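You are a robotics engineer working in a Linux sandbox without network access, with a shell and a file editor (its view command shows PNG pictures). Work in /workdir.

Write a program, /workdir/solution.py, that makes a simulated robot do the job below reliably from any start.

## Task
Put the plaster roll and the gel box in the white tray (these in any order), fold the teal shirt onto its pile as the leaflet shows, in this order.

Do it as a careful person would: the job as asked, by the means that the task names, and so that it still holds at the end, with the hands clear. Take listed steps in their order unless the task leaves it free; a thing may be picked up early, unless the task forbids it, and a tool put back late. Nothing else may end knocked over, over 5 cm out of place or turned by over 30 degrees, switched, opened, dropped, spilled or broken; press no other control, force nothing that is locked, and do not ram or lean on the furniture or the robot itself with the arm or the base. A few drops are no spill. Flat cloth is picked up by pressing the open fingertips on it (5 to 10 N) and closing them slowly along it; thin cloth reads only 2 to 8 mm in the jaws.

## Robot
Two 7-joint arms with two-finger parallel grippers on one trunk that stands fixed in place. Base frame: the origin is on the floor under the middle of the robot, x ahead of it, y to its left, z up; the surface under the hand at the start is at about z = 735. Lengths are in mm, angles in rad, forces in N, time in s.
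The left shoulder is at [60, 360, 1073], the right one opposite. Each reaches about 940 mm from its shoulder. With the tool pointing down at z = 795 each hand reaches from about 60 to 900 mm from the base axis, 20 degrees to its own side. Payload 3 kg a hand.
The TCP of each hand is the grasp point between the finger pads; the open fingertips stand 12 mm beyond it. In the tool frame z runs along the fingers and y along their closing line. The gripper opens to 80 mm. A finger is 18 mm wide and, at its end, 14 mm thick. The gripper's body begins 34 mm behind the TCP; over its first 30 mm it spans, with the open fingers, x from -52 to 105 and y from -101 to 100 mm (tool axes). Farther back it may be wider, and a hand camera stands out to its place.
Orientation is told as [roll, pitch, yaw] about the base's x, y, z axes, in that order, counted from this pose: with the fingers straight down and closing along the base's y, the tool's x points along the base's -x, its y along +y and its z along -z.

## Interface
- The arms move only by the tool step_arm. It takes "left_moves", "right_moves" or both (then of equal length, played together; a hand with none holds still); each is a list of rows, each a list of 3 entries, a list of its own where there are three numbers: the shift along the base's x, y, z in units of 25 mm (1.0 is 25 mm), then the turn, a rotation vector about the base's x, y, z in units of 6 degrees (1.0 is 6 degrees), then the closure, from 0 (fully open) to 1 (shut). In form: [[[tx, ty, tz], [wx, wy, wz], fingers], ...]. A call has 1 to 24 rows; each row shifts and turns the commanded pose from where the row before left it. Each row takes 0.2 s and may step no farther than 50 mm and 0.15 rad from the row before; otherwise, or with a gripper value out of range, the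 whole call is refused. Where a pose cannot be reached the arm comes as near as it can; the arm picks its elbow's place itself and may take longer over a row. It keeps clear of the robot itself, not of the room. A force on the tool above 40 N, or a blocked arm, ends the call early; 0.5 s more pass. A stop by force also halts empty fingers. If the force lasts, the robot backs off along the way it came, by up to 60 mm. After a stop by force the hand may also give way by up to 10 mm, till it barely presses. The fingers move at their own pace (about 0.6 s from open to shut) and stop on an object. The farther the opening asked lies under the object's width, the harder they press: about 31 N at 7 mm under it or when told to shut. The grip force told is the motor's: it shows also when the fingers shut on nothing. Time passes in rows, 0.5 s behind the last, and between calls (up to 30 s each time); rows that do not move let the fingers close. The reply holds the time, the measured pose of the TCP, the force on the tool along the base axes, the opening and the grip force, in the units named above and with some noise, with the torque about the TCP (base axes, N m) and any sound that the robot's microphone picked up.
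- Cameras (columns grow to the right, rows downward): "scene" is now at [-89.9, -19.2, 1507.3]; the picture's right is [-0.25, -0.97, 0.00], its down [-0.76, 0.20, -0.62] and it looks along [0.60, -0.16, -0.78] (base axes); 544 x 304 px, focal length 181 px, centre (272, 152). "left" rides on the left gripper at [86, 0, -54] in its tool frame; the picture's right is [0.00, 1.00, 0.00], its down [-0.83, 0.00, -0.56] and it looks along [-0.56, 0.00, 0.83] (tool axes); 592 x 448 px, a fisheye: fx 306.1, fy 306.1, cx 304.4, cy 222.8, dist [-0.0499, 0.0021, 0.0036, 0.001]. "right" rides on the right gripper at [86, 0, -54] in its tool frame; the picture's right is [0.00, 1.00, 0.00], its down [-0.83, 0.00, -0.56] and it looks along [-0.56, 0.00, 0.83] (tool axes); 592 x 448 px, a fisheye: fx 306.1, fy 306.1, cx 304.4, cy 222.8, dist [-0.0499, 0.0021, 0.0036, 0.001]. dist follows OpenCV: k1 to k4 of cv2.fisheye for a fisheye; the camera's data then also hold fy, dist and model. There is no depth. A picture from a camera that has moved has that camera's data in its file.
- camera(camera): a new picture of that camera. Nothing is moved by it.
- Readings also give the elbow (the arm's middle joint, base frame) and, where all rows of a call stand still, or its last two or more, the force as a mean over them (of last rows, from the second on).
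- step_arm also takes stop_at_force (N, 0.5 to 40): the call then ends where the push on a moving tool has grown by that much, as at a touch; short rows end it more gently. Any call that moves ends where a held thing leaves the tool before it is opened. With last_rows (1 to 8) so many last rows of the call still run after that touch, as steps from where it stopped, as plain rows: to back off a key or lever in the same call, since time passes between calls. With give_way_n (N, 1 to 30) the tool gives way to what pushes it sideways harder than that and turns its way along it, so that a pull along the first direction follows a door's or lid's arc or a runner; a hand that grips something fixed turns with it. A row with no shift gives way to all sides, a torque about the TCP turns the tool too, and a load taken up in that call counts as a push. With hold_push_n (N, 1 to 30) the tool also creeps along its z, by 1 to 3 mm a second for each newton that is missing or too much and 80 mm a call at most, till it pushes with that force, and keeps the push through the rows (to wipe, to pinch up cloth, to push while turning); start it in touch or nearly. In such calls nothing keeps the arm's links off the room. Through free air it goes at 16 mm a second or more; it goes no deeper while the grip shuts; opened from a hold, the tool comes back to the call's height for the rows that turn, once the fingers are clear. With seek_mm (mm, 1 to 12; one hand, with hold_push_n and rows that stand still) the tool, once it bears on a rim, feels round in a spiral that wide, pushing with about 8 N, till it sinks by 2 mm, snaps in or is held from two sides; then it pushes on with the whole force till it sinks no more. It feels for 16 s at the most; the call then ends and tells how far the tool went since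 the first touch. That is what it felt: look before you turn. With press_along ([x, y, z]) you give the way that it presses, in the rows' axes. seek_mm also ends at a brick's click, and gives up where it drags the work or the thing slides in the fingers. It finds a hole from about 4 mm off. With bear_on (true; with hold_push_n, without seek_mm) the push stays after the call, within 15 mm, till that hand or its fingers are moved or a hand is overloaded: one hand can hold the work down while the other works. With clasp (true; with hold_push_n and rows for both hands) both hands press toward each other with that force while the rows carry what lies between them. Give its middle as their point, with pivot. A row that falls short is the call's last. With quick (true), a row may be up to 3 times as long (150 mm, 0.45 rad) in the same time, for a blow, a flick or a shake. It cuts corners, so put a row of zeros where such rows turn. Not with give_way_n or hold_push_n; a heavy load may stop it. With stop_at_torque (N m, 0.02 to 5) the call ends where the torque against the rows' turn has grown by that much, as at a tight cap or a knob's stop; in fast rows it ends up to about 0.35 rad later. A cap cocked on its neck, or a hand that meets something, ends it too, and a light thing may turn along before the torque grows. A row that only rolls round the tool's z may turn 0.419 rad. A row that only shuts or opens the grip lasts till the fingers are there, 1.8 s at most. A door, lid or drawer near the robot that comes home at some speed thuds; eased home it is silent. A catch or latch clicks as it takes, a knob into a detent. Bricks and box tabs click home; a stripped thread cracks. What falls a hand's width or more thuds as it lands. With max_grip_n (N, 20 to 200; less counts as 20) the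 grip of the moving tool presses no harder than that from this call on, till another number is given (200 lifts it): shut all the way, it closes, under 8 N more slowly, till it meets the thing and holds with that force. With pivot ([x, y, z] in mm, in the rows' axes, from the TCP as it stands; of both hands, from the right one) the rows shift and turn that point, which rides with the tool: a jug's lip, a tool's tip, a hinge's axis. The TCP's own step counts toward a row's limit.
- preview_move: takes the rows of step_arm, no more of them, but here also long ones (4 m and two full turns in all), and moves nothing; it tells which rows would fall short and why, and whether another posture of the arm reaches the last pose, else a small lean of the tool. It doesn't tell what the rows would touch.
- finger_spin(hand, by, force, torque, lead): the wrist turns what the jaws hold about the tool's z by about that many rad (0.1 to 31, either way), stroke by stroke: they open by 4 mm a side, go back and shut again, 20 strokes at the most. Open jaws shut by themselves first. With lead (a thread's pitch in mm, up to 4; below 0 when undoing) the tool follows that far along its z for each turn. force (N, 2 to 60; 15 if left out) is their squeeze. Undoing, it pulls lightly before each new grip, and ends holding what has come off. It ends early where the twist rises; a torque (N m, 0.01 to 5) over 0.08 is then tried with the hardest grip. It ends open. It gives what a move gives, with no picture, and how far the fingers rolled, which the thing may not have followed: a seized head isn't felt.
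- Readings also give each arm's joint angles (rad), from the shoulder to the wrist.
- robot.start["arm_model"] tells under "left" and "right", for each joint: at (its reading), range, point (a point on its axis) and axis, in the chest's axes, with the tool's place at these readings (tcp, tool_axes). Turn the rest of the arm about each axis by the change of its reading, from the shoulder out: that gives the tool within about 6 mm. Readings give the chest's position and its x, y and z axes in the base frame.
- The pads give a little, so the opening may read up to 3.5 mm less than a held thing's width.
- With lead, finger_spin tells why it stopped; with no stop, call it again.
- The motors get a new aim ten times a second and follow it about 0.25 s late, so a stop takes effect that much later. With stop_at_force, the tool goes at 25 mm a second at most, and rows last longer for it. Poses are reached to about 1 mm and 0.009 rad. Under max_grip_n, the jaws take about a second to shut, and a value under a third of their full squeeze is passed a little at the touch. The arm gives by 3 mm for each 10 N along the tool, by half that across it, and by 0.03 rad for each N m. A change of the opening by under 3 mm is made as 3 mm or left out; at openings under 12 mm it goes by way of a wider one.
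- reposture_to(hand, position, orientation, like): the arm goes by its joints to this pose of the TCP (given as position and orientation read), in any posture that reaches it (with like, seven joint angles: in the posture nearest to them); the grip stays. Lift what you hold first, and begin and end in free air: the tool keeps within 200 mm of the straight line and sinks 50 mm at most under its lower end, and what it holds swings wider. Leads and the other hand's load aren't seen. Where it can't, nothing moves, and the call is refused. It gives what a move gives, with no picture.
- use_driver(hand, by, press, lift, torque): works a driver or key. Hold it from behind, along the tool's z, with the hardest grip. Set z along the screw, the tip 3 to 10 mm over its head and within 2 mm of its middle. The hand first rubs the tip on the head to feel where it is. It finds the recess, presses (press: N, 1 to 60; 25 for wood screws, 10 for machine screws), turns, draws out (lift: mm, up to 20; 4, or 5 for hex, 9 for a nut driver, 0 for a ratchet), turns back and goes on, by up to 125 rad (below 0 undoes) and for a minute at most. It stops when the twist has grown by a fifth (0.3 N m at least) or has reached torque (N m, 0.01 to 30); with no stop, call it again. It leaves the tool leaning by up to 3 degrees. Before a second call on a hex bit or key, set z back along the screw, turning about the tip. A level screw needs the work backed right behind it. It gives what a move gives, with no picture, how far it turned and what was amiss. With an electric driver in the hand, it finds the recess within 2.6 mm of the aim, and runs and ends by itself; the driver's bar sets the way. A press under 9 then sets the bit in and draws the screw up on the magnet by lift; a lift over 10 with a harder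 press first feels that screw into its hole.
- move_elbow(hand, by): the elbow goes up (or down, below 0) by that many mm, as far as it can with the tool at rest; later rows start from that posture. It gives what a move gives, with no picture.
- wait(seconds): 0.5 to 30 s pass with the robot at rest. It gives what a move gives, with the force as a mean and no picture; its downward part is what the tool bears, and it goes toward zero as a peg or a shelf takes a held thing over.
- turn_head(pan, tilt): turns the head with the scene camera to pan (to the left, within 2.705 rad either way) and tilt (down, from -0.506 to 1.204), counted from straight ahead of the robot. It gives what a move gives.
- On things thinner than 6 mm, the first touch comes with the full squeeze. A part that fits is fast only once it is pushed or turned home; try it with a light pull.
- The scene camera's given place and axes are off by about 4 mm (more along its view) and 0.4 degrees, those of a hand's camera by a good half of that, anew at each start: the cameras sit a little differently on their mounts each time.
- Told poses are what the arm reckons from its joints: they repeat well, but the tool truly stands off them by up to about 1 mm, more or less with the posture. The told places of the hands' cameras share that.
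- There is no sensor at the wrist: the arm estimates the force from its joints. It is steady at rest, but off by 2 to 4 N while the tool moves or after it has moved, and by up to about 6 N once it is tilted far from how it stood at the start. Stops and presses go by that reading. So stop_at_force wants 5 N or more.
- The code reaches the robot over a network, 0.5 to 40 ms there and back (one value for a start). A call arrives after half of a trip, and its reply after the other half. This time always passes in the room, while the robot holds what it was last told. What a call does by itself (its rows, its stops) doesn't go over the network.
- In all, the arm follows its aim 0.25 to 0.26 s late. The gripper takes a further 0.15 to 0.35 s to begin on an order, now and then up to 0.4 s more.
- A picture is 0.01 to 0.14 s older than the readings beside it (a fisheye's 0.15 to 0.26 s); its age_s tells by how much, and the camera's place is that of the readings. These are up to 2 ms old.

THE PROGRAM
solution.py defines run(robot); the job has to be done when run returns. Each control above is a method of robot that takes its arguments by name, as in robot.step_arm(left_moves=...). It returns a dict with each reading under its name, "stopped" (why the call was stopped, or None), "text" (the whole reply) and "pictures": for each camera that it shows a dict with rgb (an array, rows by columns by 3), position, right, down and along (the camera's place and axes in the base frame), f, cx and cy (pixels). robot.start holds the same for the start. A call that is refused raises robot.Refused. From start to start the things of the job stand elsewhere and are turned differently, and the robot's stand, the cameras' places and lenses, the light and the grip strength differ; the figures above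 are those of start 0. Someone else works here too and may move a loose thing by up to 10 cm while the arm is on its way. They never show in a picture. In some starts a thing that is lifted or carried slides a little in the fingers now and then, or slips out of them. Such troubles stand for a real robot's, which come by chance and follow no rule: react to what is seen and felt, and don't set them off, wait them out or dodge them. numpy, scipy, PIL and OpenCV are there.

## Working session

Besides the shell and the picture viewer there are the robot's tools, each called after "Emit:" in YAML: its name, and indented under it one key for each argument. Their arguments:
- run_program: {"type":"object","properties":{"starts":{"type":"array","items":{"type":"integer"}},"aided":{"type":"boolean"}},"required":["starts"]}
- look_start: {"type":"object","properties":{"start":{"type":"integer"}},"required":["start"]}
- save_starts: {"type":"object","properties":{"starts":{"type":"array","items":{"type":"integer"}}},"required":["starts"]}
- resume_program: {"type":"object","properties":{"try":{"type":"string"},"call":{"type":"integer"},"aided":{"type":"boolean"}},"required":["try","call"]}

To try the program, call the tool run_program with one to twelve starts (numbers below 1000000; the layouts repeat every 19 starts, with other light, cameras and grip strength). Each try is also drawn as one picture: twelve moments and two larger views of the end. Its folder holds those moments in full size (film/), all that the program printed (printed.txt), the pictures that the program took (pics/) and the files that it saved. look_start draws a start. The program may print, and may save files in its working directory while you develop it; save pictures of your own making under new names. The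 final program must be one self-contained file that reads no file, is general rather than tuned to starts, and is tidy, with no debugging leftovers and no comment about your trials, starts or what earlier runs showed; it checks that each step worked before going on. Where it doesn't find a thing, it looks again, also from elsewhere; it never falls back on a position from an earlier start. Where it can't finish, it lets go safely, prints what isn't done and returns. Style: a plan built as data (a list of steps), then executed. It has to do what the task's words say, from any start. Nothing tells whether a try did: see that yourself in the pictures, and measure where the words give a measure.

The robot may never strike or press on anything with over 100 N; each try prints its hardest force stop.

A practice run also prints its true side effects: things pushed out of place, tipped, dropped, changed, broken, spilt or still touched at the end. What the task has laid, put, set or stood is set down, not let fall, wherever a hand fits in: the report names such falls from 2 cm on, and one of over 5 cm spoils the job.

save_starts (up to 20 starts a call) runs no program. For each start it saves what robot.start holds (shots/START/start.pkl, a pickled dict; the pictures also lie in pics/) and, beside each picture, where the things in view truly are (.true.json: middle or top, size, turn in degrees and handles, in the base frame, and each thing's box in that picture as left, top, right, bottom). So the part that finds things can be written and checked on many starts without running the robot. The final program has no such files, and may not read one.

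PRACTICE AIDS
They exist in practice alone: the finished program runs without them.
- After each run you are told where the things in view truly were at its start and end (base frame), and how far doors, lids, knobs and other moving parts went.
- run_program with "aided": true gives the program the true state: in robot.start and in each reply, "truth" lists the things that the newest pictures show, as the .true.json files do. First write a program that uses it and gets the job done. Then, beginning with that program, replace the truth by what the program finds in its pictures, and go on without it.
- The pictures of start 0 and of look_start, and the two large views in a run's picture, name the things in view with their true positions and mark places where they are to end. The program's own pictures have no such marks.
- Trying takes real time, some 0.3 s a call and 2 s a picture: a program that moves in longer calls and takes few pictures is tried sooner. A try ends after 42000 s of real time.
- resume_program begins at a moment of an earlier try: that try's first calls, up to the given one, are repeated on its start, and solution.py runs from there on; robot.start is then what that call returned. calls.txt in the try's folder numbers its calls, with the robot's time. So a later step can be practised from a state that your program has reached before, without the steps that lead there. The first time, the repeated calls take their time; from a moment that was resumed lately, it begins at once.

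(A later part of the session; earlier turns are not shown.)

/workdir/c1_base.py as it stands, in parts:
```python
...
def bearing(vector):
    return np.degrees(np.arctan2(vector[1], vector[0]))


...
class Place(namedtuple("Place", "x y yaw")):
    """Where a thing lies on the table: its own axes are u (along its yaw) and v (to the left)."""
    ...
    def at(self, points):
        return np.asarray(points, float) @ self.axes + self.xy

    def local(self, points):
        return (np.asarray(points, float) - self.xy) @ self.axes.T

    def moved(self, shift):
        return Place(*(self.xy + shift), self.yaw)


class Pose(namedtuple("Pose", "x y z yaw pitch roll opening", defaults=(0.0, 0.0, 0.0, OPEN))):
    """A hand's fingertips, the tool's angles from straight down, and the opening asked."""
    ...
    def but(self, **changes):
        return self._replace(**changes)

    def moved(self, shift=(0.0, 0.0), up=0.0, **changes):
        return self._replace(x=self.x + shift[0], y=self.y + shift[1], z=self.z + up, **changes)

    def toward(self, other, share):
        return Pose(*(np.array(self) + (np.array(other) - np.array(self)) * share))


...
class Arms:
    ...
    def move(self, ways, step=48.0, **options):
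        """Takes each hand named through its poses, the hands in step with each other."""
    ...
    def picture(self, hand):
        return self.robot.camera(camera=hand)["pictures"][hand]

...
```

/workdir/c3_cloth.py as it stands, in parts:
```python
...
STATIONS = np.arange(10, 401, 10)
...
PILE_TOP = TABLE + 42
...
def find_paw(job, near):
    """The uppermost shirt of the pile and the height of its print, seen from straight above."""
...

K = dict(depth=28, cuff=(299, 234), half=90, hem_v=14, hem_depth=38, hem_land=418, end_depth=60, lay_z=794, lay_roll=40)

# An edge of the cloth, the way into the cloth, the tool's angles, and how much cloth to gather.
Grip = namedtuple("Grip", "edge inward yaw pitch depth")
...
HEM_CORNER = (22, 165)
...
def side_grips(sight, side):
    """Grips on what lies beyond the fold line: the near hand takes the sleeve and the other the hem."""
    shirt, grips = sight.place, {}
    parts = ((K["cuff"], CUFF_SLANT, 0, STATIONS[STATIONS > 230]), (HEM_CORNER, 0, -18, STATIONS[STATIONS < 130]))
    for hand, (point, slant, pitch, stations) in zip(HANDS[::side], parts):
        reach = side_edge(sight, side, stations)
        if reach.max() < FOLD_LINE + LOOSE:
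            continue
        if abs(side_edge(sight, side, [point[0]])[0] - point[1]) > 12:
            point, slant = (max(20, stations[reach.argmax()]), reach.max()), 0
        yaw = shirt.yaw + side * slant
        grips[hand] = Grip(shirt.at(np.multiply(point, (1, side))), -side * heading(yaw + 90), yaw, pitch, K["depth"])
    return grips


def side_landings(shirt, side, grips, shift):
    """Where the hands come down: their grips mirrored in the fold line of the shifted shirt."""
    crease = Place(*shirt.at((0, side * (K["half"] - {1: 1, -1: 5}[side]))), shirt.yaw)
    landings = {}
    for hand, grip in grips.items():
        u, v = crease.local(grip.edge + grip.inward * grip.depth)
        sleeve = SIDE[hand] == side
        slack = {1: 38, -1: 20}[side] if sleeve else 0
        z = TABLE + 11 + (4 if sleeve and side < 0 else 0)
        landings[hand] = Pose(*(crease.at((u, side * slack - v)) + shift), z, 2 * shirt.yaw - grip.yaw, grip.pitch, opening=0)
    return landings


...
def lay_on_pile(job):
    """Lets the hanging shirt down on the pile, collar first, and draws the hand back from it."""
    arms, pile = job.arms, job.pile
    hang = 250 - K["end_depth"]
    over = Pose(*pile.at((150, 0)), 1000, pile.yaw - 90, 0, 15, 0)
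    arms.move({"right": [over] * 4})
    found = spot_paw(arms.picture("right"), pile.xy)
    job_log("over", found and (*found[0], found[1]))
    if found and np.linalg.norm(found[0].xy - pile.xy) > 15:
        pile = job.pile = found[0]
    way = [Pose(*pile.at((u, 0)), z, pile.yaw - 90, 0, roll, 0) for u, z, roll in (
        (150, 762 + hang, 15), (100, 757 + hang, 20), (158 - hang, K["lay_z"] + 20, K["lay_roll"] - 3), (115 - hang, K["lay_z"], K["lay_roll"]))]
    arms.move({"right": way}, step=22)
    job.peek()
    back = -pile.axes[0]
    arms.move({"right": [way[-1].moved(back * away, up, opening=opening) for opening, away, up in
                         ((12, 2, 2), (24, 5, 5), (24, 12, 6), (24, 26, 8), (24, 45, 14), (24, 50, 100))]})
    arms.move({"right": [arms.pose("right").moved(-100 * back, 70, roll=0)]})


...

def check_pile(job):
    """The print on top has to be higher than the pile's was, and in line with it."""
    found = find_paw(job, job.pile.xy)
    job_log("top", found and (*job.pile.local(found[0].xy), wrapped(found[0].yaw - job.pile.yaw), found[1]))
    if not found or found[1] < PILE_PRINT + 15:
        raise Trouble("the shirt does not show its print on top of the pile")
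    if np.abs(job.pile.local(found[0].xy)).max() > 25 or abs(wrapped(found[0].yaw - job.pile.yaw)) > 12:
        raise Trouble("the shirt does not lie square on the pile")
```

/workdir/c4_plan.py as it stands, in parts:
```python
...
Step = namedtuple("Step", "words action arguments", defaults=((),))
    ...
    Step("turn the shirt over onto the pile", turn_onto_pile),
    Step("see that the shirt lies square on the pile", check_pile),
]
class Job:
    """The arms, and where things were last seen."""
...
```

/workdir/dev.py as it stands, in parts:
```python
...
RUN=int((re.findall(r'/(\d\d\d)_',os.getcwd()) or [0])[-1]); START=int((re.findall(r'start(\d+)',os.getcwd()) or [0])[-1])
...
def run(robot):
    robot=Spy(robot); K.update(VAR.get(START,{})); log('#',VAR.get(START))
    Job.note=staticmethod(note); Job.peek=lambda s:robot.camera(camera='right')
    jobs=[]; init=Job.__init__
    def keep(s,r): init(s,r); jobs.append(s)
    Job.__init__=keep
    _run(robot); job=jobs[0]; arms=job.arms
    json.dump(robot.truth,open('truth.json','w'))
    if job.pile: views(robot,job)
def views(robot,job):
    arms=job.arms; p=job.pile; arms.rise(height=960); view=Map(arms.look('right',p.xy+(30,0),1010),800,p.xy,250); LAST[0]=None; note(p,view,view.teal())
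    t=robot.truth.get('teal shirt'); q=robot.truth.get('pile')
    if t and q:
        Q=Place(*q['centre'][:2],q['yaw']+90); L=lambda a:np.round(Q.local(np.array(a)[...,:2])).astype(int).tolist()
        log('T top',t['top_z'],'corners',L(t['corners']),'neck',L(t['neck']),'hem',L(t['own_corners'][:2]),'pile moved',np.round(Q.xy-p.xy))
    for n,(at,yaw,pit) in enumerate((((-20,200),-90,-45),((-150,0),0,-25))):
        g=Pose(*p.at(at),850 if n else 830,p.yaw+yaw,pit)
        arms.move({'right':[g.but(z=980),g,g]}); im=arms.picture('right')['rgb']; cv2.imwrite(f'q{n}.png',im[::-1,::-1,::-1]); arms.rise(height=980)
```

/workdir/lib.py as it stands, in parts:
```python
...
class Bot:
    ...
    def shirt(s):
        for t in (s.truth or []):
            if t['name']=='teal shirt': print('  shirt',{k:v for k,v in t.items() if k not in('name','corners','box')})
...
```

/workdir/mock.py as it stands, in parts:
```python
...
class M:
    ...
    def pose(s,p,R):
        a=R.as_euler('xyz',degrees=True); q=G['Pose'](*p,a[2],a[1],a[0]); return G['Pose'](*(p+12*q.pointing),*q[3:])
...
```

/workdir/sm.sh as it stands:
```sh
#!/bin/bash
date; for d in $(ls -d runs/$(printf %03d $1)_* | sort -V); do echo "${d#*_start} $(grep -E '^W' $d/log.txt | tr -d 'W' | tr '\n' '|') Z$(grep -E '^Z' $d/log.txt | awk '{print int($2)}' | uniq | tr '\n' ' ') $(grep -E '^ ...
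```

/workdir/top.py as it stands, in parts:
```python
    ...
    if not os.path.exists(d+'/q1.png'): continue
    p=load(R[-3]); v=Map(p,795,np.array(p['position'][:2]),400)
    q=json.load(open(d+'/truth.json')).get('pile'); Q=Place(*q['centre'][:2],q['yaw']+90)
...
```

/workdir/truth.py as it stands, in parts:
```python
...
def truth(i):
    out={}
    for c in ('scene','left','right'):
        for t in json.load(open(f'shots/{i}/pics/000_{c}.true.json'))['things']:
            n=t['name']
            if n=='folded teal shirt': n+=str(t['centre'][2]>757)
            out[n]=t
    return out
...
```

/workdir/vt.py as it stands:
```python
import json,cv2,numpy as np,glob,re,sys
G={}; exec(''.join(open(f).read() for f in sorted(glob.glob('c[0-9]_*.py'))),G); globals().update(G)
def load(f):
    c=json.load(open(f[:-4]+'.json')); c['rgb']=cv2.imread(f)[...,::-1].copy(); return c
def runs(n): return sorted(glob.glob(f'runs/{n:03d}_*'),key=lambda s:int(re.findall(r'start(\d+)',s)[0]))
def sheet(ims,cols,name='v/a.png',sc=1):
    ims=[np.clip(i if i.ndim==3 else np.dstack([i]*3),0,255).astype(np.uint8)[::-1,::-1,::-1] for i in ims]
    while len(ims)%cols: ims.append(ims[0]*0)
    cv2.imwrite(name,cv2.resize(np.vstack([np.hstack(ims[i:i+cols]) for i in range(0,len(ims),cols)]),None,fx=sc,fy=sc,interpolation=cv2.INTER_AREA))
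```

```bash
cd /workdir && python3 - <<'E'
s=open('c3_cloth.py').read()
def rep(a,b):
    global s
    assert s.count(a)==1,(s.count(a),a); s=s.replace(a,b)
rep('''    crease = Place(*shirt.at((0, side * (K["half"] - {1: 1, -1: 5}[side]))), shirt.yaw)
''','''    crease = Place(*shirt.at((0, side * (K["hem"] - {1: 2, -1: 4}[side]))), shirt.yaw + side * bearing((350, K["top"] - K["hem"])))
''')
rep("slack = {1: 38, -1: 20}[side]","slack = {1: 37, -1: 18}[side]")
rep("(HEM_CORNER, 0, -18, STATIONS[STATIONS < 130])","(HEM_CORNER, 0, hem_pitch, STATIONS[STATIONS < 130])")
rep('''    shirt, grips = sight.place, {}
''','''    shirt, grips = sight.place, {}
    hem_pitch = np.interp(shirt.x, (380, 450), (-6, -18)) if side > 0 else -18
''')
a=s.index('K = dict('); b=s.index('# An edge of the cloth')
s=s[:a]+'''K = dict(depth=28, cuff=(299, 234), hem=92, top=84, hem_v=14, hem_depth=38, hem_land=400, end_depth=66, lay_z=794, lay_roll=40, drag=0)

'''+s[b:]
rep("hang = 250 - K","hang = 252 - K")
rep('''        (150, 762 + hang, 15), (100, 757 + hang, 20), (158 - hang, K["lay_z"] + 20, K["lay_roll"] - 3), (115 - hang, K["lay_z"], K["lay_roll"]))]
''','''        (150, 762 + hang, 15), (105 + K["drag"], 757 + hang, 20), (158 + K["drag"] - hang, K["lay_z"] + 20, K["lay_roll"] - 3),
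        (115 + K["drag"] - hang, K["lay_z"] + 2, K["lay_roll"]), (115 - hang, K["lay_z"], K["lay_roll"]))]
''')
rep('''def check_pile(job):''','''def smooth(job):
    """Presses lightly on the shirt and parts the fingers across it, at the collar and at the fold."""
    arms = job.arms
    found = find_paw(job, job.pile.xy)
    job.before()
    top = found[0] if found else job.pile
    across = job.pile.local(top.xy)[1]
    for u, opening in K.get("spots", ((68, 26), (-88, 40))):
        spot = Pose(*job.pile.at((u, across)), PILE_TOP + 28, job.pile.yaw, opening=opening)
        arms.move({"right": [spot.moved(up=50), spot]})
        arms.move({"right": [spot] * 5 + [spot.toward(spot.but(opening=76), k / 6) for k in range(1, 7)]},
                  hold_push_n=5, press_along=[0, 0, -1])
        arms.move({"right": [arms.pose("right").but(z=PILE_TOP + 80)]})


def check_pile(job):''')
open('c3_cloth.py','w').write(s)
p=open('c4_plan.py').read()
p=p.replace('''    Step("see that the shirt lies''','''    Step("smooth the shirt", smooth),
    Step("see that the shirt lies''')
open('c4_plan.py','w').write(p)
d=open('dev.py').read()
d=d.replace("    jobs=[];","    Job.before=lambda s:(tline(robot,s.pile,'B'),cv2.imwrite('b.png',s.arms.picture('right')['rgb'][...,::-1]),json.dump({k:np.array(v).tolist() for k,v in s.arms.picture('right').items() if k!='rgb'},open('b.json','w')))\n    jobs=[];")
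a=d.index("    t=robot.truth.get('teal shirt')"); b=d.index("    for n,(at,yaw,pit)")
body=d[a:b]
d=d[:a]+"    tline(robot,p,'T')\n"+d[b:]+"def tline(robot,p,tag):\n"+body.replace("'T top'","tag+' top'")
d=d.replace("850 if n else 830","865 if n else 845")
open('dev.py','w').write(d)
t=open('top.py').read()
t=t.replace("p=load(R[-3]);","p=load(d+'/b.png' if os.environ.get('B') else R[-3]);")
open('top.py','w').write(t)
E
cat > e.py <<'E'
VAR={}
for k,v in zip((84,85,86,87,88,90,91,92,93,94,96,97),[{},dict(lay_roll=56,lay_z=803),dict(drag=30)]*4): VAR[k]=v
E
./mk.sh e.py; python3 mock.py 84 85 86 87 88 90 91 92 93 94 96 97
```

```text
84 162s 6 29 [[-15, 90], [0, -15], [-50, 0]] {0: 65, 1: 47, 2: 62, 3: 108} 
85 164s 6 29 [[-20, 165], [0, -15], [-90, 0]] {0: 57, 1: 35, 2: 50, 3: 108} {(1, 'l'): [744, -91, 748, 31, -18, 0]}
86 159s 6 28 [[-16, 95], [0, -15], [-70, 0]] {0: 73, 1: 41, 2: 50, 3: 108} 
87 163s 6 29 [[-15, 90], [0, -15], [-50, 0]] {0: 65, 1: 47, 2: 62, 3: 108} 
88 163s 6 29 [[-15, 90], [0, -15], [-50, 0]] {0: 65, 1: 47, 2: 62, 3: 108} 
90 160s 6 29 [[-2, 15], [0, -15], [-50, 0]] {0: 71, 1: 48, 2: 62, 3: 107} 
91 162s 6 29 [[-9, 55], [0, -15], [-80, 0]] {0: 74, 1: 41, 2: 47, 3: 107} 
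92 166s 6 29 [[-20, 130], [0, -15], [-60, 0]] {0: 58, 1: 47, 2: 62, 3: 108} 
93 161s 6 29 [[-20, 135], [0, -15], [-50, 0]] {0: 58, 1: 48, 2: 62, 3: 108} 
94 166s 6 29 [[-19, 115], [0, -15], [-110, 0]] {0: 61, 1: 26, 2: 17, 3: 107} 
96 165s 6 29 [[-20, 165], [0, -15], [-80, 0]] {0: 57, 1: 35, 2: 51, 3: 108} 
97 161s 6 29 [[-2, 15], [0, -15], [-50, 0]] {0: 71, 1: 48, 2: 62, 3: 107} 
```

Emit:
run_program:
  starts: [84,85,86,87,88,90,91,92,93,94,96,97]
  aided: true

```text
start 84: the program ran to its end; ended at 187 s after 107 calls; force stops 0; side effects: none; picture: runs/016_start84/film.png
truly, at the start (base frame, mm): plaster roll middle [389.0, -2.0, 747.0], turned -107.0 degrees; shirt tray top [466.0, 133.0, 739.0], turned -75.0 degrees; gel box middle [484.0, 6.0, 748.0], turned -7.0 degrees; teal shirt middle [611.0, -250.0, 737.0], its own corners (two of the hem, then the upper outer ends) [[379.0, -417.0, 737.0], [380.0, -84.0, 737.0], [726.0, 2.0, 738.0], [726.0, -503.0, 738.0]], the middle of its top edge [814.0, -250.0, 737.0], 100% lying open; white tray middle [466.0, 133.0, 750.0], turned -75.0 degrees; red tape gun middle [539.0, 354.0, 764.0], turned 10.0 degrees; folded teal shirt middle [500.0, -582.0, 766.0], turned -95.0 degrees
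truly, at the end (base frame, mm): plaster roll middle [503.0, 142.0, 751.0], turned -122.0 degrees; shirt tray top [466.0, 133.0, 739.0], turned -75.0 degrees; gel box middle [437.0, 125.0, 752.0], turned -75.0 degrees; teal shirt middle [474.0, -574.0, 791.0], its own corners (two of the hem, then the upper outer ends) [[563.0, -549.0, 785.0], [541.0, -621.0, 792.0], [505.0, -517.0, 795.0], [499.0, -630.0, 790.0]], the middle of its top edge [599.0, -577.0, 778.0], 26% lying open; folded teal shirt middle [500.0, -582.0, 766.0], turned -95.0 degrees; folded teal shirt middle [498.0, -595.0, 745.0], turned -97.0 degrees; red tape gun middle [539.0, 354.0, 764.0], turned 10.0 degrees; white tray middle [466.0, 133.0, 750.0], turned -75.0 degrees; brown carton right bottom flap middle [423.0, 560.0, 739.0], turned to -0.0 degrees (shut 90.0, open 0.0); brown carton right wall middle [505.0, 560.0, 739.0], turned to 2.0 degrees (shut 90.0, open 0.0); brown carton back bottom flap middle [419.0, 590.0, 746.0], turned to 0.0 degrees (shut 90.0, open 0.0); brown carton back wall middle [505.0, 590.0, 746.0], turned to 178.0 degrees (shut 90.0, open 0.0); brown carton right top flap middle [588.0, 560.0, 739.0], turned to -0.0 degrees (shut 90.0, open 0.0); brown carton back top flap middle [591.0, 590.0, 746.0], turned to 0.0 degrees (shut 90.0, open 0.0)
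truly, parts that move: brown carton right wall turns from 90 (shut) to 0 (open) degrees: 2 at the start, 2 to 2 on the way, 2 at the end; brown carton right bottom flap turns from 90 (shut) to 0 (open) degrees: -0 at the start, -0 to -0 on the way, -0 at the end; brown carton back wall turns from 90 (shut) to 0 (open) degrees: 178 at the start, 178 to 178 on the way, 178 at the end; brown carton back bottom flap turns from 90 (shut) to 0 (open) degrees: 0 at the start, 0 to 0 on the way, 0 at the end; brown carton right top flap turns from 90 (shut) to 0 (open) degrees: -0 at the start, -0 to -0 on the way, -0 at the end; brown carton back top flap turns from 90 (shut) to 0 (open) degrees: 0 at the start, 0 to 0 on the way, 0 at the end
The roll and the box are in the tray, and the shirt lies folded on its pile.

start 85: the program ran to its end; ended at 190 s after 104 calls; force stops 0; side effects: none; picture: runs/016_start85/film.png
truly, at the start (base frame, mm): plaster roll middle [577.0, -14.0, 747.0], turned -118.0 degrees; shirt tray top [521.0, 130.0, 739.0], turned -94.0 degrees; gel box middle [621.0, -92.0, 748.0], turned 0.0 degrees; teal shirt middle [661.0, -300.0, 737.0], its own corners (two of the hem, then the upper outer ends) [[430.0, -467.0, 737.0], [430.0, -134.0, 737.0], [776.0, -48.0, 738.0], [776.0, -552.0, 738.0]], the middle of its top edge [864.0, -300.0, 737.0], 100% lying open; white tray middle [521.0, 130.0, 750.0], turned -94.0 degrees; red tape gun middle [589.0, 304.0, 764.0], turned 10.0 degrees; folded teal shirt middle [550.0, -680.0, 766.0], turned -81.0 degrees; folded teal shirt middle [552.0, -683.0, 745.0], turned -84.0 degrees
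truly, at the end (base frame, mm): plaster roll middle [563.0, 123.0, 751.0], turned -102.0 degrees; shirt tray top [521.0, 130.0, 739.0], turned -94.0 degrees; gel box middle [491.0, 129.0, 752.0], turned -94.0 degrees; teal shirt middle [533.0, -683.0, 793.0], its own corners (two of the hem, then the upper outer ends) [[599.0, -642.0, 780.0], [608.0, -723.0, 781.0], [556.0, -622.0, 804.0], [574.0, -716.0, 802.0]], the middle of its top edge [661.0, -671.0, 788.0], 27% lying open; folded teal shirt middle [550.0, -680.0, 766.0], turned -81.0 degrees; folded teal shirt middle [552.0, -683.0, 745.0], turned -84.0 degrees; red tape gun middle [589.0, 304.0, 764.0], turned 10.0 degrees; brown carton right bottom flap middle [473.0, 510.0, 739.0], turned to -0.0 degrees (shut 90.0, open 0.0); brown carton back bottom flap middle [469.0, 540.0, 746.0], turned to 0.0 degrees (shut 90.0, open 0.0); white tray middle [521.0, 130.0, 750.0], turned -94.0 degrees; brown carton right wall middle [555.0, 510.0, 739.0], turned to 2.0 degrees (shut 90.0, open 0.0); brown carton back wall middle [555.0, 540.0, 746.0], turned to 178.0 degrees (shut 90.0, open 0.0); brown carton right top flap middle [637.0, 510.0, 739.0], turned to -0.0 degrees (shut 90.0, open 0.0); brown carton back top flap middle [641.0, 540.0, 746.0], turned to 0.0 degrees (shut 90.0, open 0.0)
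truly, parts that move: brown carton back wall turns from 90 (shut) to 0 (open) degrees: 178 at the start, 178 to 178 on the way, 178 at the end; brown carton back top flap turns from 90 (shut) to 0 (open) degrees: 0 at the start, 0 to 0 on the way, 0 at the end; brown carton back bottom flap turns from 90 (shut) to 0 (open) degrees: 0 at the start, 0 to 0 on the way, 0 at the end; brown carton right bottom flap turns from 90 (shut) to 0 (open) degrees: -0 at the start, -0 to -0 on the way, -0 at the end; brown carton right wall turns from 90 (shut) to 0 (open) degrees: 2 at the start, 2 to 2 on the way, 2 at the end; brown carton right top flap turns from 90 (shut) to 0 (open) degrees: -0 at the start, -0 to -0 on the way, -0 at the end
The roll and the box are in the tray, and the shirt lies folded on its pile.

start 86: the program ran to its end; ended at 194 s after 104 calls; force stops 0; side effects: none; picture: runs/016_start86/film.png
truly, at the start (base frame, mm): plaster roll middle [433.0, 81.0, 747.0], turned -117.0 degrees; shirt tray top [604.0, 189.0, 739.0], turned -62.0 degrees; gel box middle [540.0, 7.0, 748.0], turned -1.0 degrees; teal shirt middle [661.0, -200.0, 737.0], its own corners (two of the hem, then the upper outer ends) [[429.0, -367.0, 737.0], [430.0, -34.0, 737.0], [776.0, 52.0, 738.0], [776.0, -453.0, 738.0]], the middle of its top edge [864.0, -200.0, 737.0], 100% lying open; white tray middle [604.0, 189.0, 750.0], turned -62.0 degrees; red tape gun middle [589.0, 404.0, 764.0], turned 10.0 degrees
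truly, at the end (base frame, mm): plaster roll middle [636.0, 204.0, 751.0], turned -92.0 degrees; shirt tray top [604.0, 189.0, 739.0], turned -62.0 degrees; gel box middle [574.0, 172.0, 752.0], turned -63.0 degrees; teal shirt middle [529.0, -590.0, 790.0], its own corners (two of the hem, then the upper outer ends) [[606.0, -574.0, 779.0], [599.0, -632.0, 779.0], [564.0, -529.0, 805.0], [564.0, -640.0, 798.0]], the middle of its top edge [650.0, -600.0, 763.0], 27% lying open; folded teal shirt middle [529.0, -590.0, 766.0], turned -94.0 degrees; folded teal shirt middle [532.0, -603.0, 745.0], turned -97.0 degrees; red tape gun middle [589.0, 404.0, 764.0], turned 10.0 degrees; white tray middle [604.0, 189.0, 750.0], turned -62.0 degrees; brown carton right bottom flap middle [473.0, 610.0, 739.0], turned to -0.0 degrees (shut 90.0, open 0.0); brown carton right wall middle [555.0, 610.0, 739.0], turned to 2.0 degrees (shut 90.0, open 0.0); brown carton back bottom flap middle [469.0, 640.0, 746.0], turned to 0.0 degrees (shut 90.0, open 0.0); brown carton back wall middle [555.0, 640.0, 746.0], turned to 178.0 degrees (shut 90.0, open 0.0)
truly, parts that move: brown carton right top flap turns from 90 (shut) to 0 (open) degrees: -0 at the start, -0 to -0 on the way, -0 at the end; brown carton right wall turns from 90 (shut) to 0 (open) degrees: 2 at the start, 2 to 2 on the way, 2 at the end; brown carton back top flap turns from 90 (shut) to 0 (open) degrees: 0 at the start, 0 to 0 on the way, 0 at the end; brown carton right bottom flap turns from 90 (shut) to 0 (open) degrees: -0 at the start, -0 to -0 on the way, -0 at the end; brown carton back wall turns from 90 (shut) to 0 (open) degrees: 178 at the start, 178 to 178 on the way, 178 at the end; brown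 carton back bottom flap turns from 90 (shut) to 0 (open) degrees: 0 at the start, 0 to 0 on the way, 0 at the end
The roll and the box are in the tray, and the shirt lies folded on its pile.

start 87: the program ran to its end; ended at 216 s after 121 calls; force stops 0; side effects: none; picture: runs/016_start87/film.png
truly, at the start (base frame, mm): plaster roll middle [410.0, -15.0, 747.0], turned -83.0 degrees; shirt tray top [514.0, 152.0, 739.0], turned -101.0 degrees; gel box middle [495.0, -24.0, 748.0], turned -13.0 degrees; teal shirt middle [611.0, -250.0, 737.0], its own corners (two of the hem, then the upper outer ends) [[380.0, -417.0, 737.0], [380.0, -84.0, 737.0], [726.0, 2.0, 738.0], [726.0, -502.0, 738.0]], the middle of its top edge [814.0, -250.0, 737.0], 100% lying open; white tray middle [514.0, 152.0, 750.0], turned -101.0 degrees; folded teal shirt middle [502.0, -600.0, 766.0], turned -95.0 degrees; red tape gun middle [539.0, 354.0, 764.0], turned 10.0 degrees; folded teal shirt middle [500.0, -613.0, 745.0], turned -98.0 degrees
truly, at the end (base frame, mm): plaster roll middle [552.0, 145.0, 751.0], turned -96.0 degrees; shirt tray top [514.0, 152.0, 739.0], turned -101.0 degrees; gel box middle [487.0, 161.0, 752.0], turned -102.0 degrees; teal shirt middle [475.0, -600.0, 791.0], its own corners (two of the hem, then the upper outer ends) [[549.0, -586.0, 782.0], [542.0, -643.0, 784.0], [518.0, -575.0, 804.0], [500.0, -658.0, 791.0]], the middle of its top edge [603.0, -614.0, 786.0], 27% lying open; folded teal shirt middle [502.0, -600.0, 766.0], turned -95.0 degrees; folded teal shirt middle [500.0, -613.0, 745.0], turned -98.0 degrees; red tape gun middle [539.0, 354.0, 764.0], turned 10.0 degrees; white tray middle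 [514.0, 152.0, 750.0], turned -101.0 degrees; brown carton right bottom flap middle [423.0, 560.0, 739.0], turned to -0.0 degrees (shut 90.0, open 0.0); brown carton right wall middle [505.0, 560.0, 739.0], turned to 2.0 degrees (shut 90.0, open 0.0); brown carton back bottom flap middle [419.0, 590.0, 746.0], turned to 0.0 degrees (shut 90.0, open 0.0); brown carton back wall middle [505.0, 590.0, 746.0], turned to 178.0 degrees (shut 90.0, open 0.0); brown carton right top flap middle [587.0, 560.0, 739.0], turned to -0.0 degrees (shut 90.0, open 0.0); brown carton back top flap middle [591.0, 590.0, 746.0], turned to 0.0 degrees (shut 90.0, open 0.0)
truly, parts that move: brown carton right wall turns from 90 (shut) to 0 (open) degrees: 2 at the start, 2 to 2 on the way, 2 at the end; brown carton right bottom flap turns from 90 (shut) to 0 (open) degrees: -0 at the start, -0 to -0 on the way, -0 at the end; brown carton right top flap turns from 90 (shut) to 0 (open) degrees: -0 at the start, -0 to -0 on the way, -0 at the end; brown carton back top flap turns from 90 (shut) to 0 (open) degrees: 0 at the start, 0 to 0 on the way, 0 at the end; brown carton back wall turns from 90 (shut) to 0 (open) degrees: 178 at the start, 178 to 178 on the way, 178 at the end; brown carton back bottom flap turns from 90 (shut) to 0 (open) degrees: 0 at the start, 0 to 0 on the way, 0 at the end
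The roll and the box are in the tray, and the shirt lies folded on its pile.

start 88: the program ran to its end; ended at 193 s after 105 calls; force stops 0; side effects: none; picture: runs/016_start88/film.png
truly, at the start (base frame, mm): plaster roll middle [375.0, 4.0, 747.0], turned -103.0 degrees; shirt tray top [441.0, 122.0, 739.0], turned -98.0 degrees; gel box middle [503.0, -16.0, 748.0], turned 3.0 degrees; teal shirt middle [611.0, -250.0, 737.0], its own corners (two of the hem, then the upper outer ends) [[380.0, -417.0, 737.0], [380.0, -84.0, 737.0], [726.0, 2.0, 738.0], [726.0, -502.0, 738.0]], the middle of its top edge [814.0, -250.0, 737.0], 100% lying open; white tray middle [441.0, 122.0, 750.0], turned -98.0 degrees; red tape gun middle [539.0, 354.0, 764.0], turned 10.0 degrees
truly, at the end (base frame, mm): plaster roll middle [484.0, 112.0, 751.0], turned 9.0 degrees; shirt tray top [441.0, 122.0, 739.0], turned -98.0 degrees; gel box middle [412.0, 121.0, 752.0], turned -98.0 degrees; teal shirt middle [516.0, -651.0, 791.0], its own corners (two of the hem, then the upper outer ends) [[579.0, -603.0, 781.0], [577.0, -670.0, 780.0], [539.0, -587.0, 805.0], [583.0, -686.0, 786.0]], the middle of its top edge [645.0, -616.0, 777.0], 28% lying open; folded teal shirt middle [536.0, -660.0, 766.0], turned -76.0 degrees; folded teal shirt middle [538.0, -662.0, 745.0], turned -79.0 degrees; red tape gun middle [539.0, 354.0, 764.0], turned 10.0 degrees; white tray middle [441.0, 122.0, 750.0], turned -98.0 degrees; brown carton right bottom flap middle [423.0, 560.0, 739.0], turned to -0.0 degrees (shut 90.0, open 0.0); brown carton right wall middle [505.0, 560.0, 739.0], turned to 2.0 degrees (shut 90.0, open 0.0); brown carton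 back bottom flap middle [419.0, 590.0, 746.0], turned to 0.0 degrees (shut 90.0, open 0.0); brown carton back wall middle [505.0, 590.0, 746.0], turned to 178.0 degrees (shut 90.0, open 0.0); brown carton right top flap middle [587.0, 560.0, 739.0], turned to -0.0 degrees (shut 90.0, open 0.0); brown carton back top flap middle [591.0, 590.0, 746.0], turned to 0.0 degrees (shut 90.0, open 0.0)
truly, parts that move: brown carton right wall turns from 90 (shut) to 0 (open) degrees: 2 at the start, 2 to 2 on the way, 2 at the end; brown carton right bottom flap turns from 90 (shut) to 0 (open) degrees: -0 at the start, -0 to -0 on the way, -0 at the end; brown carton back bottom flap turns from 90 (shut) to 0 (open) degrees: 0 at the start, 0 to 0 on the way, 0 at the end; brown carton back wall turns from 90 (shut) to 0 (open) degrees: 178 at the start, 178 to 178 on the way, 178 at the end; brown carton right top flap turns from 90 (shut) to 0 (open) degrees: -0 at the start, -0 to -0 on the way, -0 at the end; brown carton back top flap turns from 90 (shut) to 0 (open) degrees: 0 at the start, 0 to 0 on the way, 0 at the end
Stopped: the shirt does not lie square on the pile.
Not done: see that the shirt lies square on the pile

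start 90: the program ran to its end; ended at 198 s after 106 calls; force stops 0; side effects: none; picture: runs/016_start90/film.png
truly, at the start (base frame, mm): plaster roll middle [474.0, 72.0, 747.0], turned -81.0 degrees; shirt tray top [588.0, 247.0, 739.0], turned -69.0 degrees; gel box middle [619.0, 104.0, 748.0], turned -4.0 degrees; teal shirt middle [611.0, -150.0, 737.0], its own corners (two of the hem, then the upper outer ends) [[379.0, -317.0, 737.0], [380.0, 16.0, 737.0], [726.0, 102.0, 738.0], [726.0, -403.0, 738.0]], the middle of its top edge [814.0, -150.0, 737.0], 100% lying open; white tray middle [588.0, 247.0, 750.0], turned -69.0 degrees; red tape gun middle [539.0, 454.0, 764.0], turned 10.0 degrees; folded teal shirt middle [512.0, -554.0, 766.0], turned -96.0 degrees; folded teal shirt middle [509.0, -567.0, 745.0], turned -98.0 degrees
truly, at the end (base frame, mm): plaster roll middle [623.0, 263.0, 751.0], turned -61.0 degrees; shirt tray top [588.0, 247.0, 739.0], turned -69.0 degrees; gel box middle [557.0, 240.0, 752.0], turned -70.0 degrees; teal shirt middle [480.0, -539.0, 791.0], its own corners (two of the hem, then the upper outer ends) [[554.0, -535.0, 785.0], [546.0, -573.0, 788.0], [510.0, -483.0, 803.0], [491.0, -600.0, 793.0]], the middle of its top edge [604.0, -542.0, 778.0], 26% lying open; folded teal shirt middle [512.0, -553.0, 766.0], turned -96.0 degrees; folded teal shirt middle [509.0, -567.0, 745.0], turned -98.0 degrees; red tape gun middle [539.0, 454.0, 764.0], turned 10.0 degrees; white tray middle [588.0, 247.0, 750.0], turned -69.0 degrees; brown carton right bottom flap middle [423.0, 660.0, 739.0], turned to -0.0 degrees (shut 90.0, open 0.0); brown carton right wall middle [505.0, 660.0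, 739.0], turned to 2.0 degrees (shut 90.0, open 0.0)
truly, parts that move: brown carton back top flap turns from 90 (shut) to 0 (open) degrees: 0 at the start, 0 to 0 on the way, 0 at the end; brown carton back wall turns from 90 (shut) to 0 (open) degrees: 178 at the start, 178 to 178 on the way, 178 at the end; brown carton right bottom flap turns from 90 (shut) to 0 (open) degrees: -0 at the start, -0 to -0 on the way, -0 at the end; brown carton right wall turns from 90 (shut) to 0 (open) degrees: 2 at the start, 2 to 2 on the way, 2 at the end
The roll and the box are in the tray, and the shirt lies folded on its pile.

start 91: the program ran to its end; ended at 216 s after 110 calls; force stops 0; side effects: none; picture: runs/016_start91/film.png
truly, at the start (base frame, mm): plaster roll middle [438.0, 90.0, 747.0], turned -83.0 degrees; shirt tray top [568.0, 236.0, 739.0], turned -85.0 degrees; gel box middle [533.0, 114.0, 748.0], turned -19.0 degrees; teal shirt middle [661.0, -150.0, 737.0], its own corners (two of the hem, then the upper outer ends) [[429.0, -317.0, 737.0], [430.0, 16.0, 737.0], [776.0, 102.0, 738.0], [776.0, -403.0, 738.0]], the middle of its top edge [864.0, -150.0, 737.0], 100% lying open; white tray middle [568.0, 236.0, 750.0], turned -85.0 degrees; red tape gun middle [589.0, 454.0, 764.0], turned 10.0 degrees
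truly, at the end (base frame, mm): plaster roll middle [608.0, 235.0, 751.0], turned -79.0 degrees; shirt tray top [568.0, 236.0, 739.0], turned -85.0 degrees; gel box middle [538.0, 229.0, 752.0], turned -85.0 degrees; teal shirt middle [525.0, -503.0, 790.0], its own corners (two of the hem, then the upper outer ends) [[615.0, -467.0, 784.0], [589.0, -554.0, 784.0], [574.0, -466.0, 800.0], [541.0, -574.0, 792.0]], the middle of its top edge [653.0, -516.0, 779.0], 28% lying open; folded teal shirt middle [563.0, -511.0, 766.0], turned -98.0 degrees; folded teal shirt middle [560.0, -525.0, 745.0], turned -101.0 degrees; white tray middle [568.0, 236.0, 750.0], turned -85.0 degrees; red tape gun middle [589.0, 454.0, 764.0], turned 10.0 degrees; brown carton right bottom flap middle [473.0, 660.0, 739.0], turned to -0.0 degrees (shut 90.0, open 0.0)
truly, parts that move: brown carton right top flap turns from 90 (shut) to 0 (open) degrees: -0 at the start, -0 to -0 on the way, -0 at the end; brown carton right wall turns from 90 (shut) to 0 (open) degrees: 2 at the start, 2 to 2 on the way, 2 at the end; brown carton right bottom flap turns from 90 (shut) to 0 (open) degrees: -0 at the start, -0 to -0 on the way, -0 at the end
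The roll and the box are in the tray, and the shirt lies folded on its pile.

start 92: the program ran to its end; ended at 195 s after 108 calls; force stops 0; side effects: none; picture: runs/016_start92/film.png
truly, at the start (base frame, mm): plaster roll middle [383.0, -93.0, 747.0], turned -111.0 degrees; shirt tray top [539.0, 89.0, 739.0], turned -102.0 degrees; gel box middle [485.0, -40.0, 748.0], turned 19.0 degrees; teal shirt middle [611.0, -300.0, 737.0], its own corners (two of the hem, then the upper outer ends) [[380.0, -467.0, 737.0], [380.0, -134.0, 737.0], [726.0, -48.0, 738.0], [726.0, -552.0, 738.0]], the middle of its top edge [814.0, -300.0, 737.0], 100% lying open; white tray middle [539.0, 89.0, 750.0], turned -102.0 degrees; red tape gun middle [539.0, 304.0, 764.0], turned 10.0 degrees; folded teal shirt middle [513.0, -670.0, 766.0], turned -104.0 degrees; folded teal shirt middle [509.0, -680.0, 745.0], turned -106.0 degrees
truly, at the end (base frame, mm): plaster roll middle [575.0, 79.0, 751.0], turned -124.0 degrees; shirt tray top [539.0, 89.0, 739.0], turned -102.0 degrees; gel box middle [508.0, 93.0, 752.0], turned -102.0 degrees; teal shirt middle [491.0, -667.0, 791.0], its own corners (two of the hem, then the upper outer ends) [[559.0, -649.0, 781.0], [547.0, -721.0, 783.0], [553.0, -629.0, 800.0], [512.0, -735.0, 796.0]], the middle of its top edge [626.0, -686.0, 778.0], 30% lying open; folded teal shirt middle [513.0, -670.0, 766.0], turned -104.0 degrees; folded teal shirt middle [509.0, -680.0, 745.0], turned -106.0 degrees; red tape gun middle [539.0, 304.0, 764.0], turned 10.0 degrees; brown carton right bottom flap middle [423.0, 510.0, 739.0], turned to -0.0 degrees (shut 90.0, open 0.0); brown carton right wall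 middle [505.0, 510.0, 739.0], turned to 2.0 degrees (shut 90.0, open 0.0); brown carton back bottom flap middle [419.0, 540.0, 746.0], turned to 0.0 degrees (shut 90.0, open 0.0); brown carton back wall middle [505.0, 540.0, 746.0], turned to 178.0 degrees (shut 90.0, open 0.0); brown carton right top flap middle [587.0, 510.0, 739.0], turned to -0.0 degrees (shut 90.0, open 0.0); brown carton back top flap middle [591.0, 540.0, 746.0], turned to 0.0 degrees (shut 90.0, open 0.0); white tray middle [539.0, 89.0, 750.0], turned -102.0 degrees
truly, parts that move: brown carton right top flap turns from 90 (shut) to 0 (open) degrees: -0 at the start, -0 to -0 on the way, -0 at the end; brown carton right wall turns from 90 (shut) to 0 (open) degrees: 2 at the start, 2 to 2 on the way, 2 at the end; brown carton right bottom flap turns from 90 (shut) to 0 (open) degrees: -0 at the start, -0 to -0 on the way, -0 at the end; brown carton back wall turns from 90 (shut) to 0 (open) degrees: 178 at the start, 178 to 178 on the way, 178 at the end; brown carton back bottom flap turns from 90 (shut) to 0 (open) degrees: 0 at the start, 0 to 0 on the way, 0 at the end; brown carton back top flap turns from 90 (shut) to 0 (open) degrees: 0 at the start, 0 to 0 on the way, 0 at the end
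The roll and the box are in the tray, and the shirt lies folded on its pile.

start 93: the program ran to its end; ended at 197 s after 108 calls; force stops 0; side effects: none; picture: runs/016_start93/film.png
truly, at the start (base frame, mm): plaster roll middle [392.0, -26.0, 747.0], turned -53.0 degrees; shirt tray top [536.0, 88.0, 739.0], turned -97.0 degrees; gel box middle [488.0, -30.0, 748.0], turned -17.0 degrees; teal shirt middle [611.0, -300.0, 737.0], its own corners (two of the hem, then the upper outer ends) [[380.0, -467.0, 737.0], [380.0, -134.0, 737.0], [726.0, -48.0, 738.0], [726.0, -552.0, 738.0]], the middle of its top edge [814.0, -300.0, 737.0], 100% lying open; white tray middle [536.0, 88.0, 750.0], turned -97.0 degrees; red tape gun middle [539.0, 304.0, 764.0], turned 10.0 degrees; folded teal shirt middle [496.0, -729.0, 766.0], turned -93.0 degrees; folded teal shirt middle [494.0, -741.0, 745.0], turned -96.0 degrees
truly, at the end (base frame, mm): plaster roll middle [575.0, 82.0, 751.0], turned -61.0 degrees; shirt tray top [536.0, 88.0, 739.0], turned -97.0 degrees; gel box middle [506.0, 91.0, 752.0], turned -98.0 degrees; teal shirt middle [476.0, -730.0, 790.0], its own corners (two of the hem, then the upper outer ends) [[547.0, -705.0, 778.0], [548.0, -777.0, 780.0], [517.0, -677.0, 800.0], [518.0, -784.0, 797.0]], the middle of its top edge [602.0, -724.0, 764.0], 29% lying open; folded teal shirt middle [480.0, -728.0, 766.0], turned -92.0 degrees; folded teal shirt middle [479.0, -739.0, 745.0], turned -95.0 degrees; red tape gun middle [539.0, 304.0, 764.0], turned 10.0 degrees; brown carton right bottom flap middle [423.0, 510.0, 739.0], turned to -0.0 degrees (shut 90.0, open 0.0); brown carton right wall middle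 [505.0, 510.0, 739.0], turned to 2.0 degrees (shut 90.0, open 0.0); brown carton back bottom flap middle [419.0, 540.0, 746.0], turned to 0.0 degrees (shut 90.0, open 0.0); brown carton back wall middle [505.0, 540.0, 746.0], turned to 178.0 degrees (shut 90.0, open 0.0); brown carton right top flap middle [587.0, 510.0, 739.0], turned to -0.0 degrees (shut 90.0, open 0.0); brown carton back top flap middle [591.0, 540.0, 746.0], turned to 0.0 degrees (shut 90.0, open 0.0); white tray middle [536.0, 88.0, 750.0], turned -97.0 degrees
truly, parts that move: brown carton right top flap turns from 90 (shut) to 0 (open) degrees: -0 at the start, -0 to -0 on the way, -0 at the end; brown carton right wall turns from 90 (shut) to 0 (open) degrees: 2 at the start, 2 to 2 on the way, 2 at the end; brown carton back wall turns from 90 (shut) to 0 (open) degrees: 178 at the start, 178 to 178 on the way, 178 at the end; brown carton right bottom flap turns from 90 (shut) to 0 (open) degrees: -0 at the start, -0 to -0 on the way, -0 at the end; brown carton back bottom flap turns from 90 (shut) to 0 (open) degrees: 0 at the start, 0 to 0 on the way, 0 at the end; brown carton back top flap turns from 90 (shut) to 0 (open) degrees: 0 at the start, 0 to 0 on the way, 0 at the end
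The roll and the box are in the tray, and the shirt lies folded on its pile.

start 94: the program ran to its end; ended at 205 s after 105 calls; force stops 0; side effects: none; picture: runs/016_start94/film.png
truly, at the start (base frame, mm): plaster roll middle [550.0, 55.0, 747.0], turned -92.0 degrees; shirt tray top [594.0, 188.0, 739.0], turned -63.0 degrees; gel box middle [648.0, 34.0, 748.0], turned 1.0 degrees; teal shirt middle [711.0, -200.0, 737.0], its own corners (two of the hem, then the upper outer ends) [[480.0, -367.0, 737.0], [480.0, -34.0, 737.0], [826.0, 52.0, 738.0], [826.0, -452.0, 738.0]], the middle of its top edge [914.0, -200.0, 737.0], 100% lying open; white tray middle [594.0, 188.0, 750.0], turned -63.0 degrees; red tape gun middle [639.0, 404.0, 764.0], turned 10.0 degrees; folded teal shirt middle [620.0, -598.0, 766.0], turned -98.0 degrees; folded teal shirt middle [617.0, -612.0, 745.0], turned -100.0 degrees
truly, at the end (base frame, mm): plaster roll middle [630.0, 203.0, 751.0], turned -4.0 degrees; shirt tray top [594.0, 188.0, 739.0], turned -63.0 degrees; gel box middle [567.0, 174.0, 752.0], turned -63.0 degrees; teal shirt middle [585.0, -597.0, 791.0], its own corners (two of the hem, then the upper outer ends) [[673.0, -576.0, 781.0], [646.0, -633.0, 789.0], [627.0, -585.0, 803.0], [596.0, -667.0, 790.0]], the middle of its top edge [715.0, -602.0, 778.0], 26% lying open; folded teal shirt middle [620.0, -598.0, 766.0], turned -98.0 degrees; folded teal shirt middle [617.0, -612.0, 745.0], turned -100.0 degrees; white tray middle [594.0, 188.0, 750.0], turned -63.0 degrees; red tape gun middle [639.0, 404.0, 764.0], turned 10.0 degrees; brown carton right bottom flap middle [523.0, 610.0, 739.0], turned to -0.0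 degrees (shut 90.0, open 0.0); brown carton back bottom flap middle [519.0, 640.0, 746.0], turned to 0.0 degrees (shut 90.0, open 0.0); brown carton right wall middle [605.0, 610.0, 739.0], turned to 2.0 degrees (shut 90.0, open 0.0)
truly, parts that move: brown carton right wall turns from 90 (shut) to 0 (open) degrees: 2 at the start, 2 to 2 on the way, 2 at the end; brown carton back wall turns from 90 (shut) to 0 (open) degrees: 178 at the start, 178 to 178 on the way, 178 at the end; brown carton back top flap turns from 90 (shut) to 0 (open) degrees: 0 at the start, 0 to 0 on the way, 0 at the end; brown carton right bottom flap turns from 90 (shut) to 0 (open) degrees: -0 at the start, -0 to -0 on the way, -0 at the end; brown carton back bottom flap turns from 90 (shut) to 0 (open) degrees: 0 at the start, 0 to 0 on the way, 0 at the end
The roll and the box are in the tray, and the shirt lies folded on its pile.

start 96: the program ran to its end; ended at 200 s after 104 calls; force stops 0; side effects: none; picture: runs/016_start96/film.png
truly, at the start (base frame, mm): plaster roll middle [553.0, -22.0, 747.0], turned -94.0 degrees; shirt tray top [586.0, 109.0, 739.0], turned -88.0 degrees; gel box middle [543.0, -94.0, 748.0], turned 16.0 degrees; teal shirt middle [661.0, -300.0, 737.0], its own corners (two of the hem, then the upper outer ends) [[429.0, -467.0, 737.0], [430.0, -134.0, 737.0], [776.0, -48.0, 738.0], [776.0, -553.0, 738.0]], the middle of its top edge [864.0, -300.0, 737.0], 100% lying open; white tray middle [586.0, 109.0, 750.0], turned -88.0 degrees; red tape gun middle [589.0, 304.0, 764.0], turned 10.0 degrees
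truly, at the end (base frame, mm): plaster roll middle [626.0, 111.0, 751.0], turned -37.0 degrees; shirt tray top [586.0, 109.0, 739.0], turned -88.0 degrees; gel box middle [553.0, 109.0, 752.0], turned -88.0 degrees; teal shirt middle [531.0, -730.0, 790.0], its own corners (two of the hem, then the upper outer ends) [[593.0, -682.0, 783.0], [618.0, -762.0, 781.0], [536.0, -656.0, 802.0], [578.0, -781.0, 794.0]], the middle of its top edge [660.0, -690.0, 778.0], 27% lying open; folded teal shirt middle [556.0, -722.0, 766.0], turned -77.0 degrees; folded teal shirt middle [558.0, -724.0, 745.0], turned -80.0 degrees; red tape gun middle [589.0, 304.0, 764.0], turned 10.0 degrees; brown carton right bottom flap middle [473.0, 510.0, 739.0], turned to -0.0 degrees (shut 90.0, open 0.0); brown carton back bottom flap middle [469.0, 540.0, 746.0], turned to 0.0 degrees (shut 90.0, open 0.0); brown carton right wall middle [555.0, 510.0, 739.0], turned to 2.0 degrees (shut 90.0, open 0.0); brown carton back wall middle [555.0, 540.0, 746.0], turned to 178.0 degrees (shut 90.0, open 0.0); white tray middle [586.0, 109.0, 750.0], turned -88.0 degrees; brown carton right top flap middle [638.0, 510.0, 739.0], turned to -0.0 degrees (shut 90.0, open 0.0); brown carton back top flap middle [641.0, 540.0, 746.0], turned to 0.0 degrees (shut 90.0, open 0.0)
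truly, parts that move: brown carton right wall turns from 90 (shut) to 0 (open) degrees: 2 at the start, 2 to 2 on the way, 2 at the end; brown carton back top flap turns from 90 (shut) to 0 (open) degrees: 0 at the start, 0 to 0 on the way, 0 at the end; brown carton back wall turns from 90 (shut) to 0 (open) degrees: 178 at the start, 178 to 178 on the way, 178 at the end; brown carton right bottom flap turns from 90 (shut) to 0 (open) degrees: -0 at the start, -0 to -0 on the way, -0 at the end; brown carton back bottom flap turns from 90 (shut) to 0 (open) degrees: 0 at the start, 0 to 0 on the way, 0 at the end; brown carton right top flap turns from 90 (shut) to 0 (open) degrees: -0 at the start, -0 to -0 on the way, -0 at the end
The roll and the box are in the tray, and the shirt lies folded on its pile.

start 97: the program ran to its end; ended at 205 s after 106 calls; force stops 0; side effects: none; picture: runs/016_start97/film.png
truly, at the start (base frame, mm): plaster roll middle [379.0, 72.0, 747.0], turned -92.0 degrees; shirt tray top [488.0, 260.0, 739.0], turned -86.0 degrees; gel box middle [526.0, 75.0, 748.0], turned 27.0 degrees; teal shirt middle [611.0, -150.0, 737.0], its own corners (two of the hem, then the upper outer ends) [[379.0, -317.0, 737.0], [380.0, 16.0, 737.0], [726.0, 102.0, 738.0], [726.0, -403.0, 738.0]], the middle of its top edge [814.0, -150.0, 737.0], 100% lying open; white tray middle [488.0, 260.0, 750.0], turned -86.0 degrees; red tape gun middle [539.0, 454.0, 764.0], turned 10.0 degrees
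truly, at the end (base frame, mm): plaster roll middle [527.0, 260.0, 751.0], turned -87.0 degrees; shirt tray top [488.0, 260.0, 739.0], turned -86.0 degrees; gel box middle [458.0, 255.0, 752.0], turned -87.0 degrees; teal shirt middle [503.0, -563.0, 792.0], its own corners (two of the hem, then the upper outer ends) [[567.0, -538.0, 789.0], [574.0, -588.0, 779.0], [554.0, -543.0, 801.0], [535.0, -614.0, 796.0]], the middle of its top edge [627.0, -575.0, 785.0], 26% lying open; folded teal shirt middle [530.0, -563.0, 766.0], turned -100.0 degrees; folded teal shirt middle [527.0, -575.0, 745.0], turned -103.0 degrees; white tray middle [488.0, 260.0, 750.0], turned -86.0 degrees; red tape gun middle [539.0, 454.0, 764.0], turned 10.0 degrees; brown carton right bottom flap middle [423.0, 660.0, 739.0], turned to -0.0 degrees (shut 90.0, open 0.0); brown carton right wall middle [505.0, 660.0, 739.0], turned to 2.0 degrees (shut 90.0, open 0.0)
truly, parts that move: brown carton right wall turns from 90 (shut) to 0 (open) degrees: 2 at the start, 2 to 2 on the way, 2 at the end; brown carton right top flap turns from 90 (shut) to 0 (open) degrees: -0 at the start, -0 to -0 on the way, -0 at the end; brown carton back wall turns from 90 (shut) to 0 (open) degrees: 178 at the start, 178 to 178 on the way, 178 at the end; brown carton back top flap turns from 90 (shut) to 0 (open) degrees: 0 at the start, 0 to 0 on the way, 0 at the end; brown carton back bottom flap turns from 90 (shut) to 0 (open) degrees: 0 at the start, 0 to 0 on the way, 0 at the end; brown carton right bottom flap turns from 90 (shut) to 0 (open) degrees: -0 at the start, -0 to -0 on the way, -0 at the end
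The roll and the box are in the tray, and the shirt lies folded on its pile.
```

```bash
cd /workdir; for d in $(ls -d runs/016_* | sort -V); do echo "${d#*_start} $(grep ext $d/log.txt | head -1 | sed 's/.*ext//;s/\.0//g'| tr -d ',[]') $(grep -E '^(B|T) top' $d/log.txt | sed 's/pile moved.*//;s/corners//;s/ top//;s/\.0//g;s/neck.*//'| tr -d ',\n')"; done; grep '^!' runs/016_*/log.txt | grep -v "changed by as much" | cut -c10-150; B=1 SC=.62 python3 top.py 16; cp v/a.png /tmp/b.png; SC=.62 python3 top.py 16; python3 -c "
import cv2,numpy as np
a,b=cv2.imread('/tmp/b.png'),cv2.imread('v/a.png'); h=len(a)//2
cv2.imwrite('v/a.png',np.vstack([a[:h],b[:h],a[h:],b[h:]]))"
```

```text
84  -108 115 -92 91 B 826  [[97 84] [-115 84] [-113 -84] [101 -66]] T 816  [[96 85] [-121 87] [-119 -87] [101 -66]] 
85  -111 117 -90 92 B 820  [[107 -65] [114 53] [-108 87] [-102 -91]] T 818  [[111 -66] [115 55] [-108 89] [-106 -93]] 
86  -110 115 -91 91 B 819  [[118 76] [-89 83] [-89 -85] [120 -68]] T 813  [[121 75] [-91 86] [-94 -87] [123 -71]] 
87  -109 116 -90 90 B 825  [[115 41] [-111 86] [-116 -93] [106 -56]] T 819  [[100 55] [-113 90] [-120 -93] [105 -68]] 
88  -114 126 -91 91 B 823  [[110 -63] [116 67] [-110 95] [-112 -71]] T 814  [[111 -61] [120 78] [-116 95] [-118 -73]] 
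90  -108 112 -90 91 B 819  [[104 72] [-122 94] [-128 -78] [94 -58]] T 816  [[87 92] [-127 96] [-127 -77] [94 -60]] 
91  -107 109 -88 88 B 818  [[108 60] [-129 93] [-133 -80] [80 -81]] T 816  [[107 60] [-132 96] [-134 -79] [80 -81]] 
92  -109 126 -88 88 B 815  [[113 81] [-116 84] [-114 -90] [109 -81]] T 814  [[113 81] [-124 79] [-117 -90] [108 -81]] 
93  -114 117 -90 89 B 825  [[112 -77] [108 90] [-101 90] [-86 -89]] T 813  [[117 -77] [113 86] [-101 92] [-94 -92]] 
94  -109 113 -90 88 B 827  [[104 63] [-115 81] [-127 -94] [102 -58]] T 818  [[106 57] [-122 84] [-130 -94] [103 -58]] 
96  -110 118 -89 89 B 822  [[115 -55] [116 54] [-125 70] [-115 -90]] T 814  [[114 -61] [117 62] [-128 71] [-118 -92]] 
97  -112 113 -89 89 B 823  [[88 71] [-113 80] [-112 -95] [109 -59]] T 822  [[90 73] [-116 80] [-113 -95] [109 -72]] 
start91/log.txt:! 145.2 right hand out of reac row 12 (row 12: the arm is stretched; short by 12.0 mm and 0.035 rad)
start96/log.txt:! 63.2 left hand out of reach row 12 (row 12: the arm is stretched; short by 0.0 mm and 0.0 rad)
```

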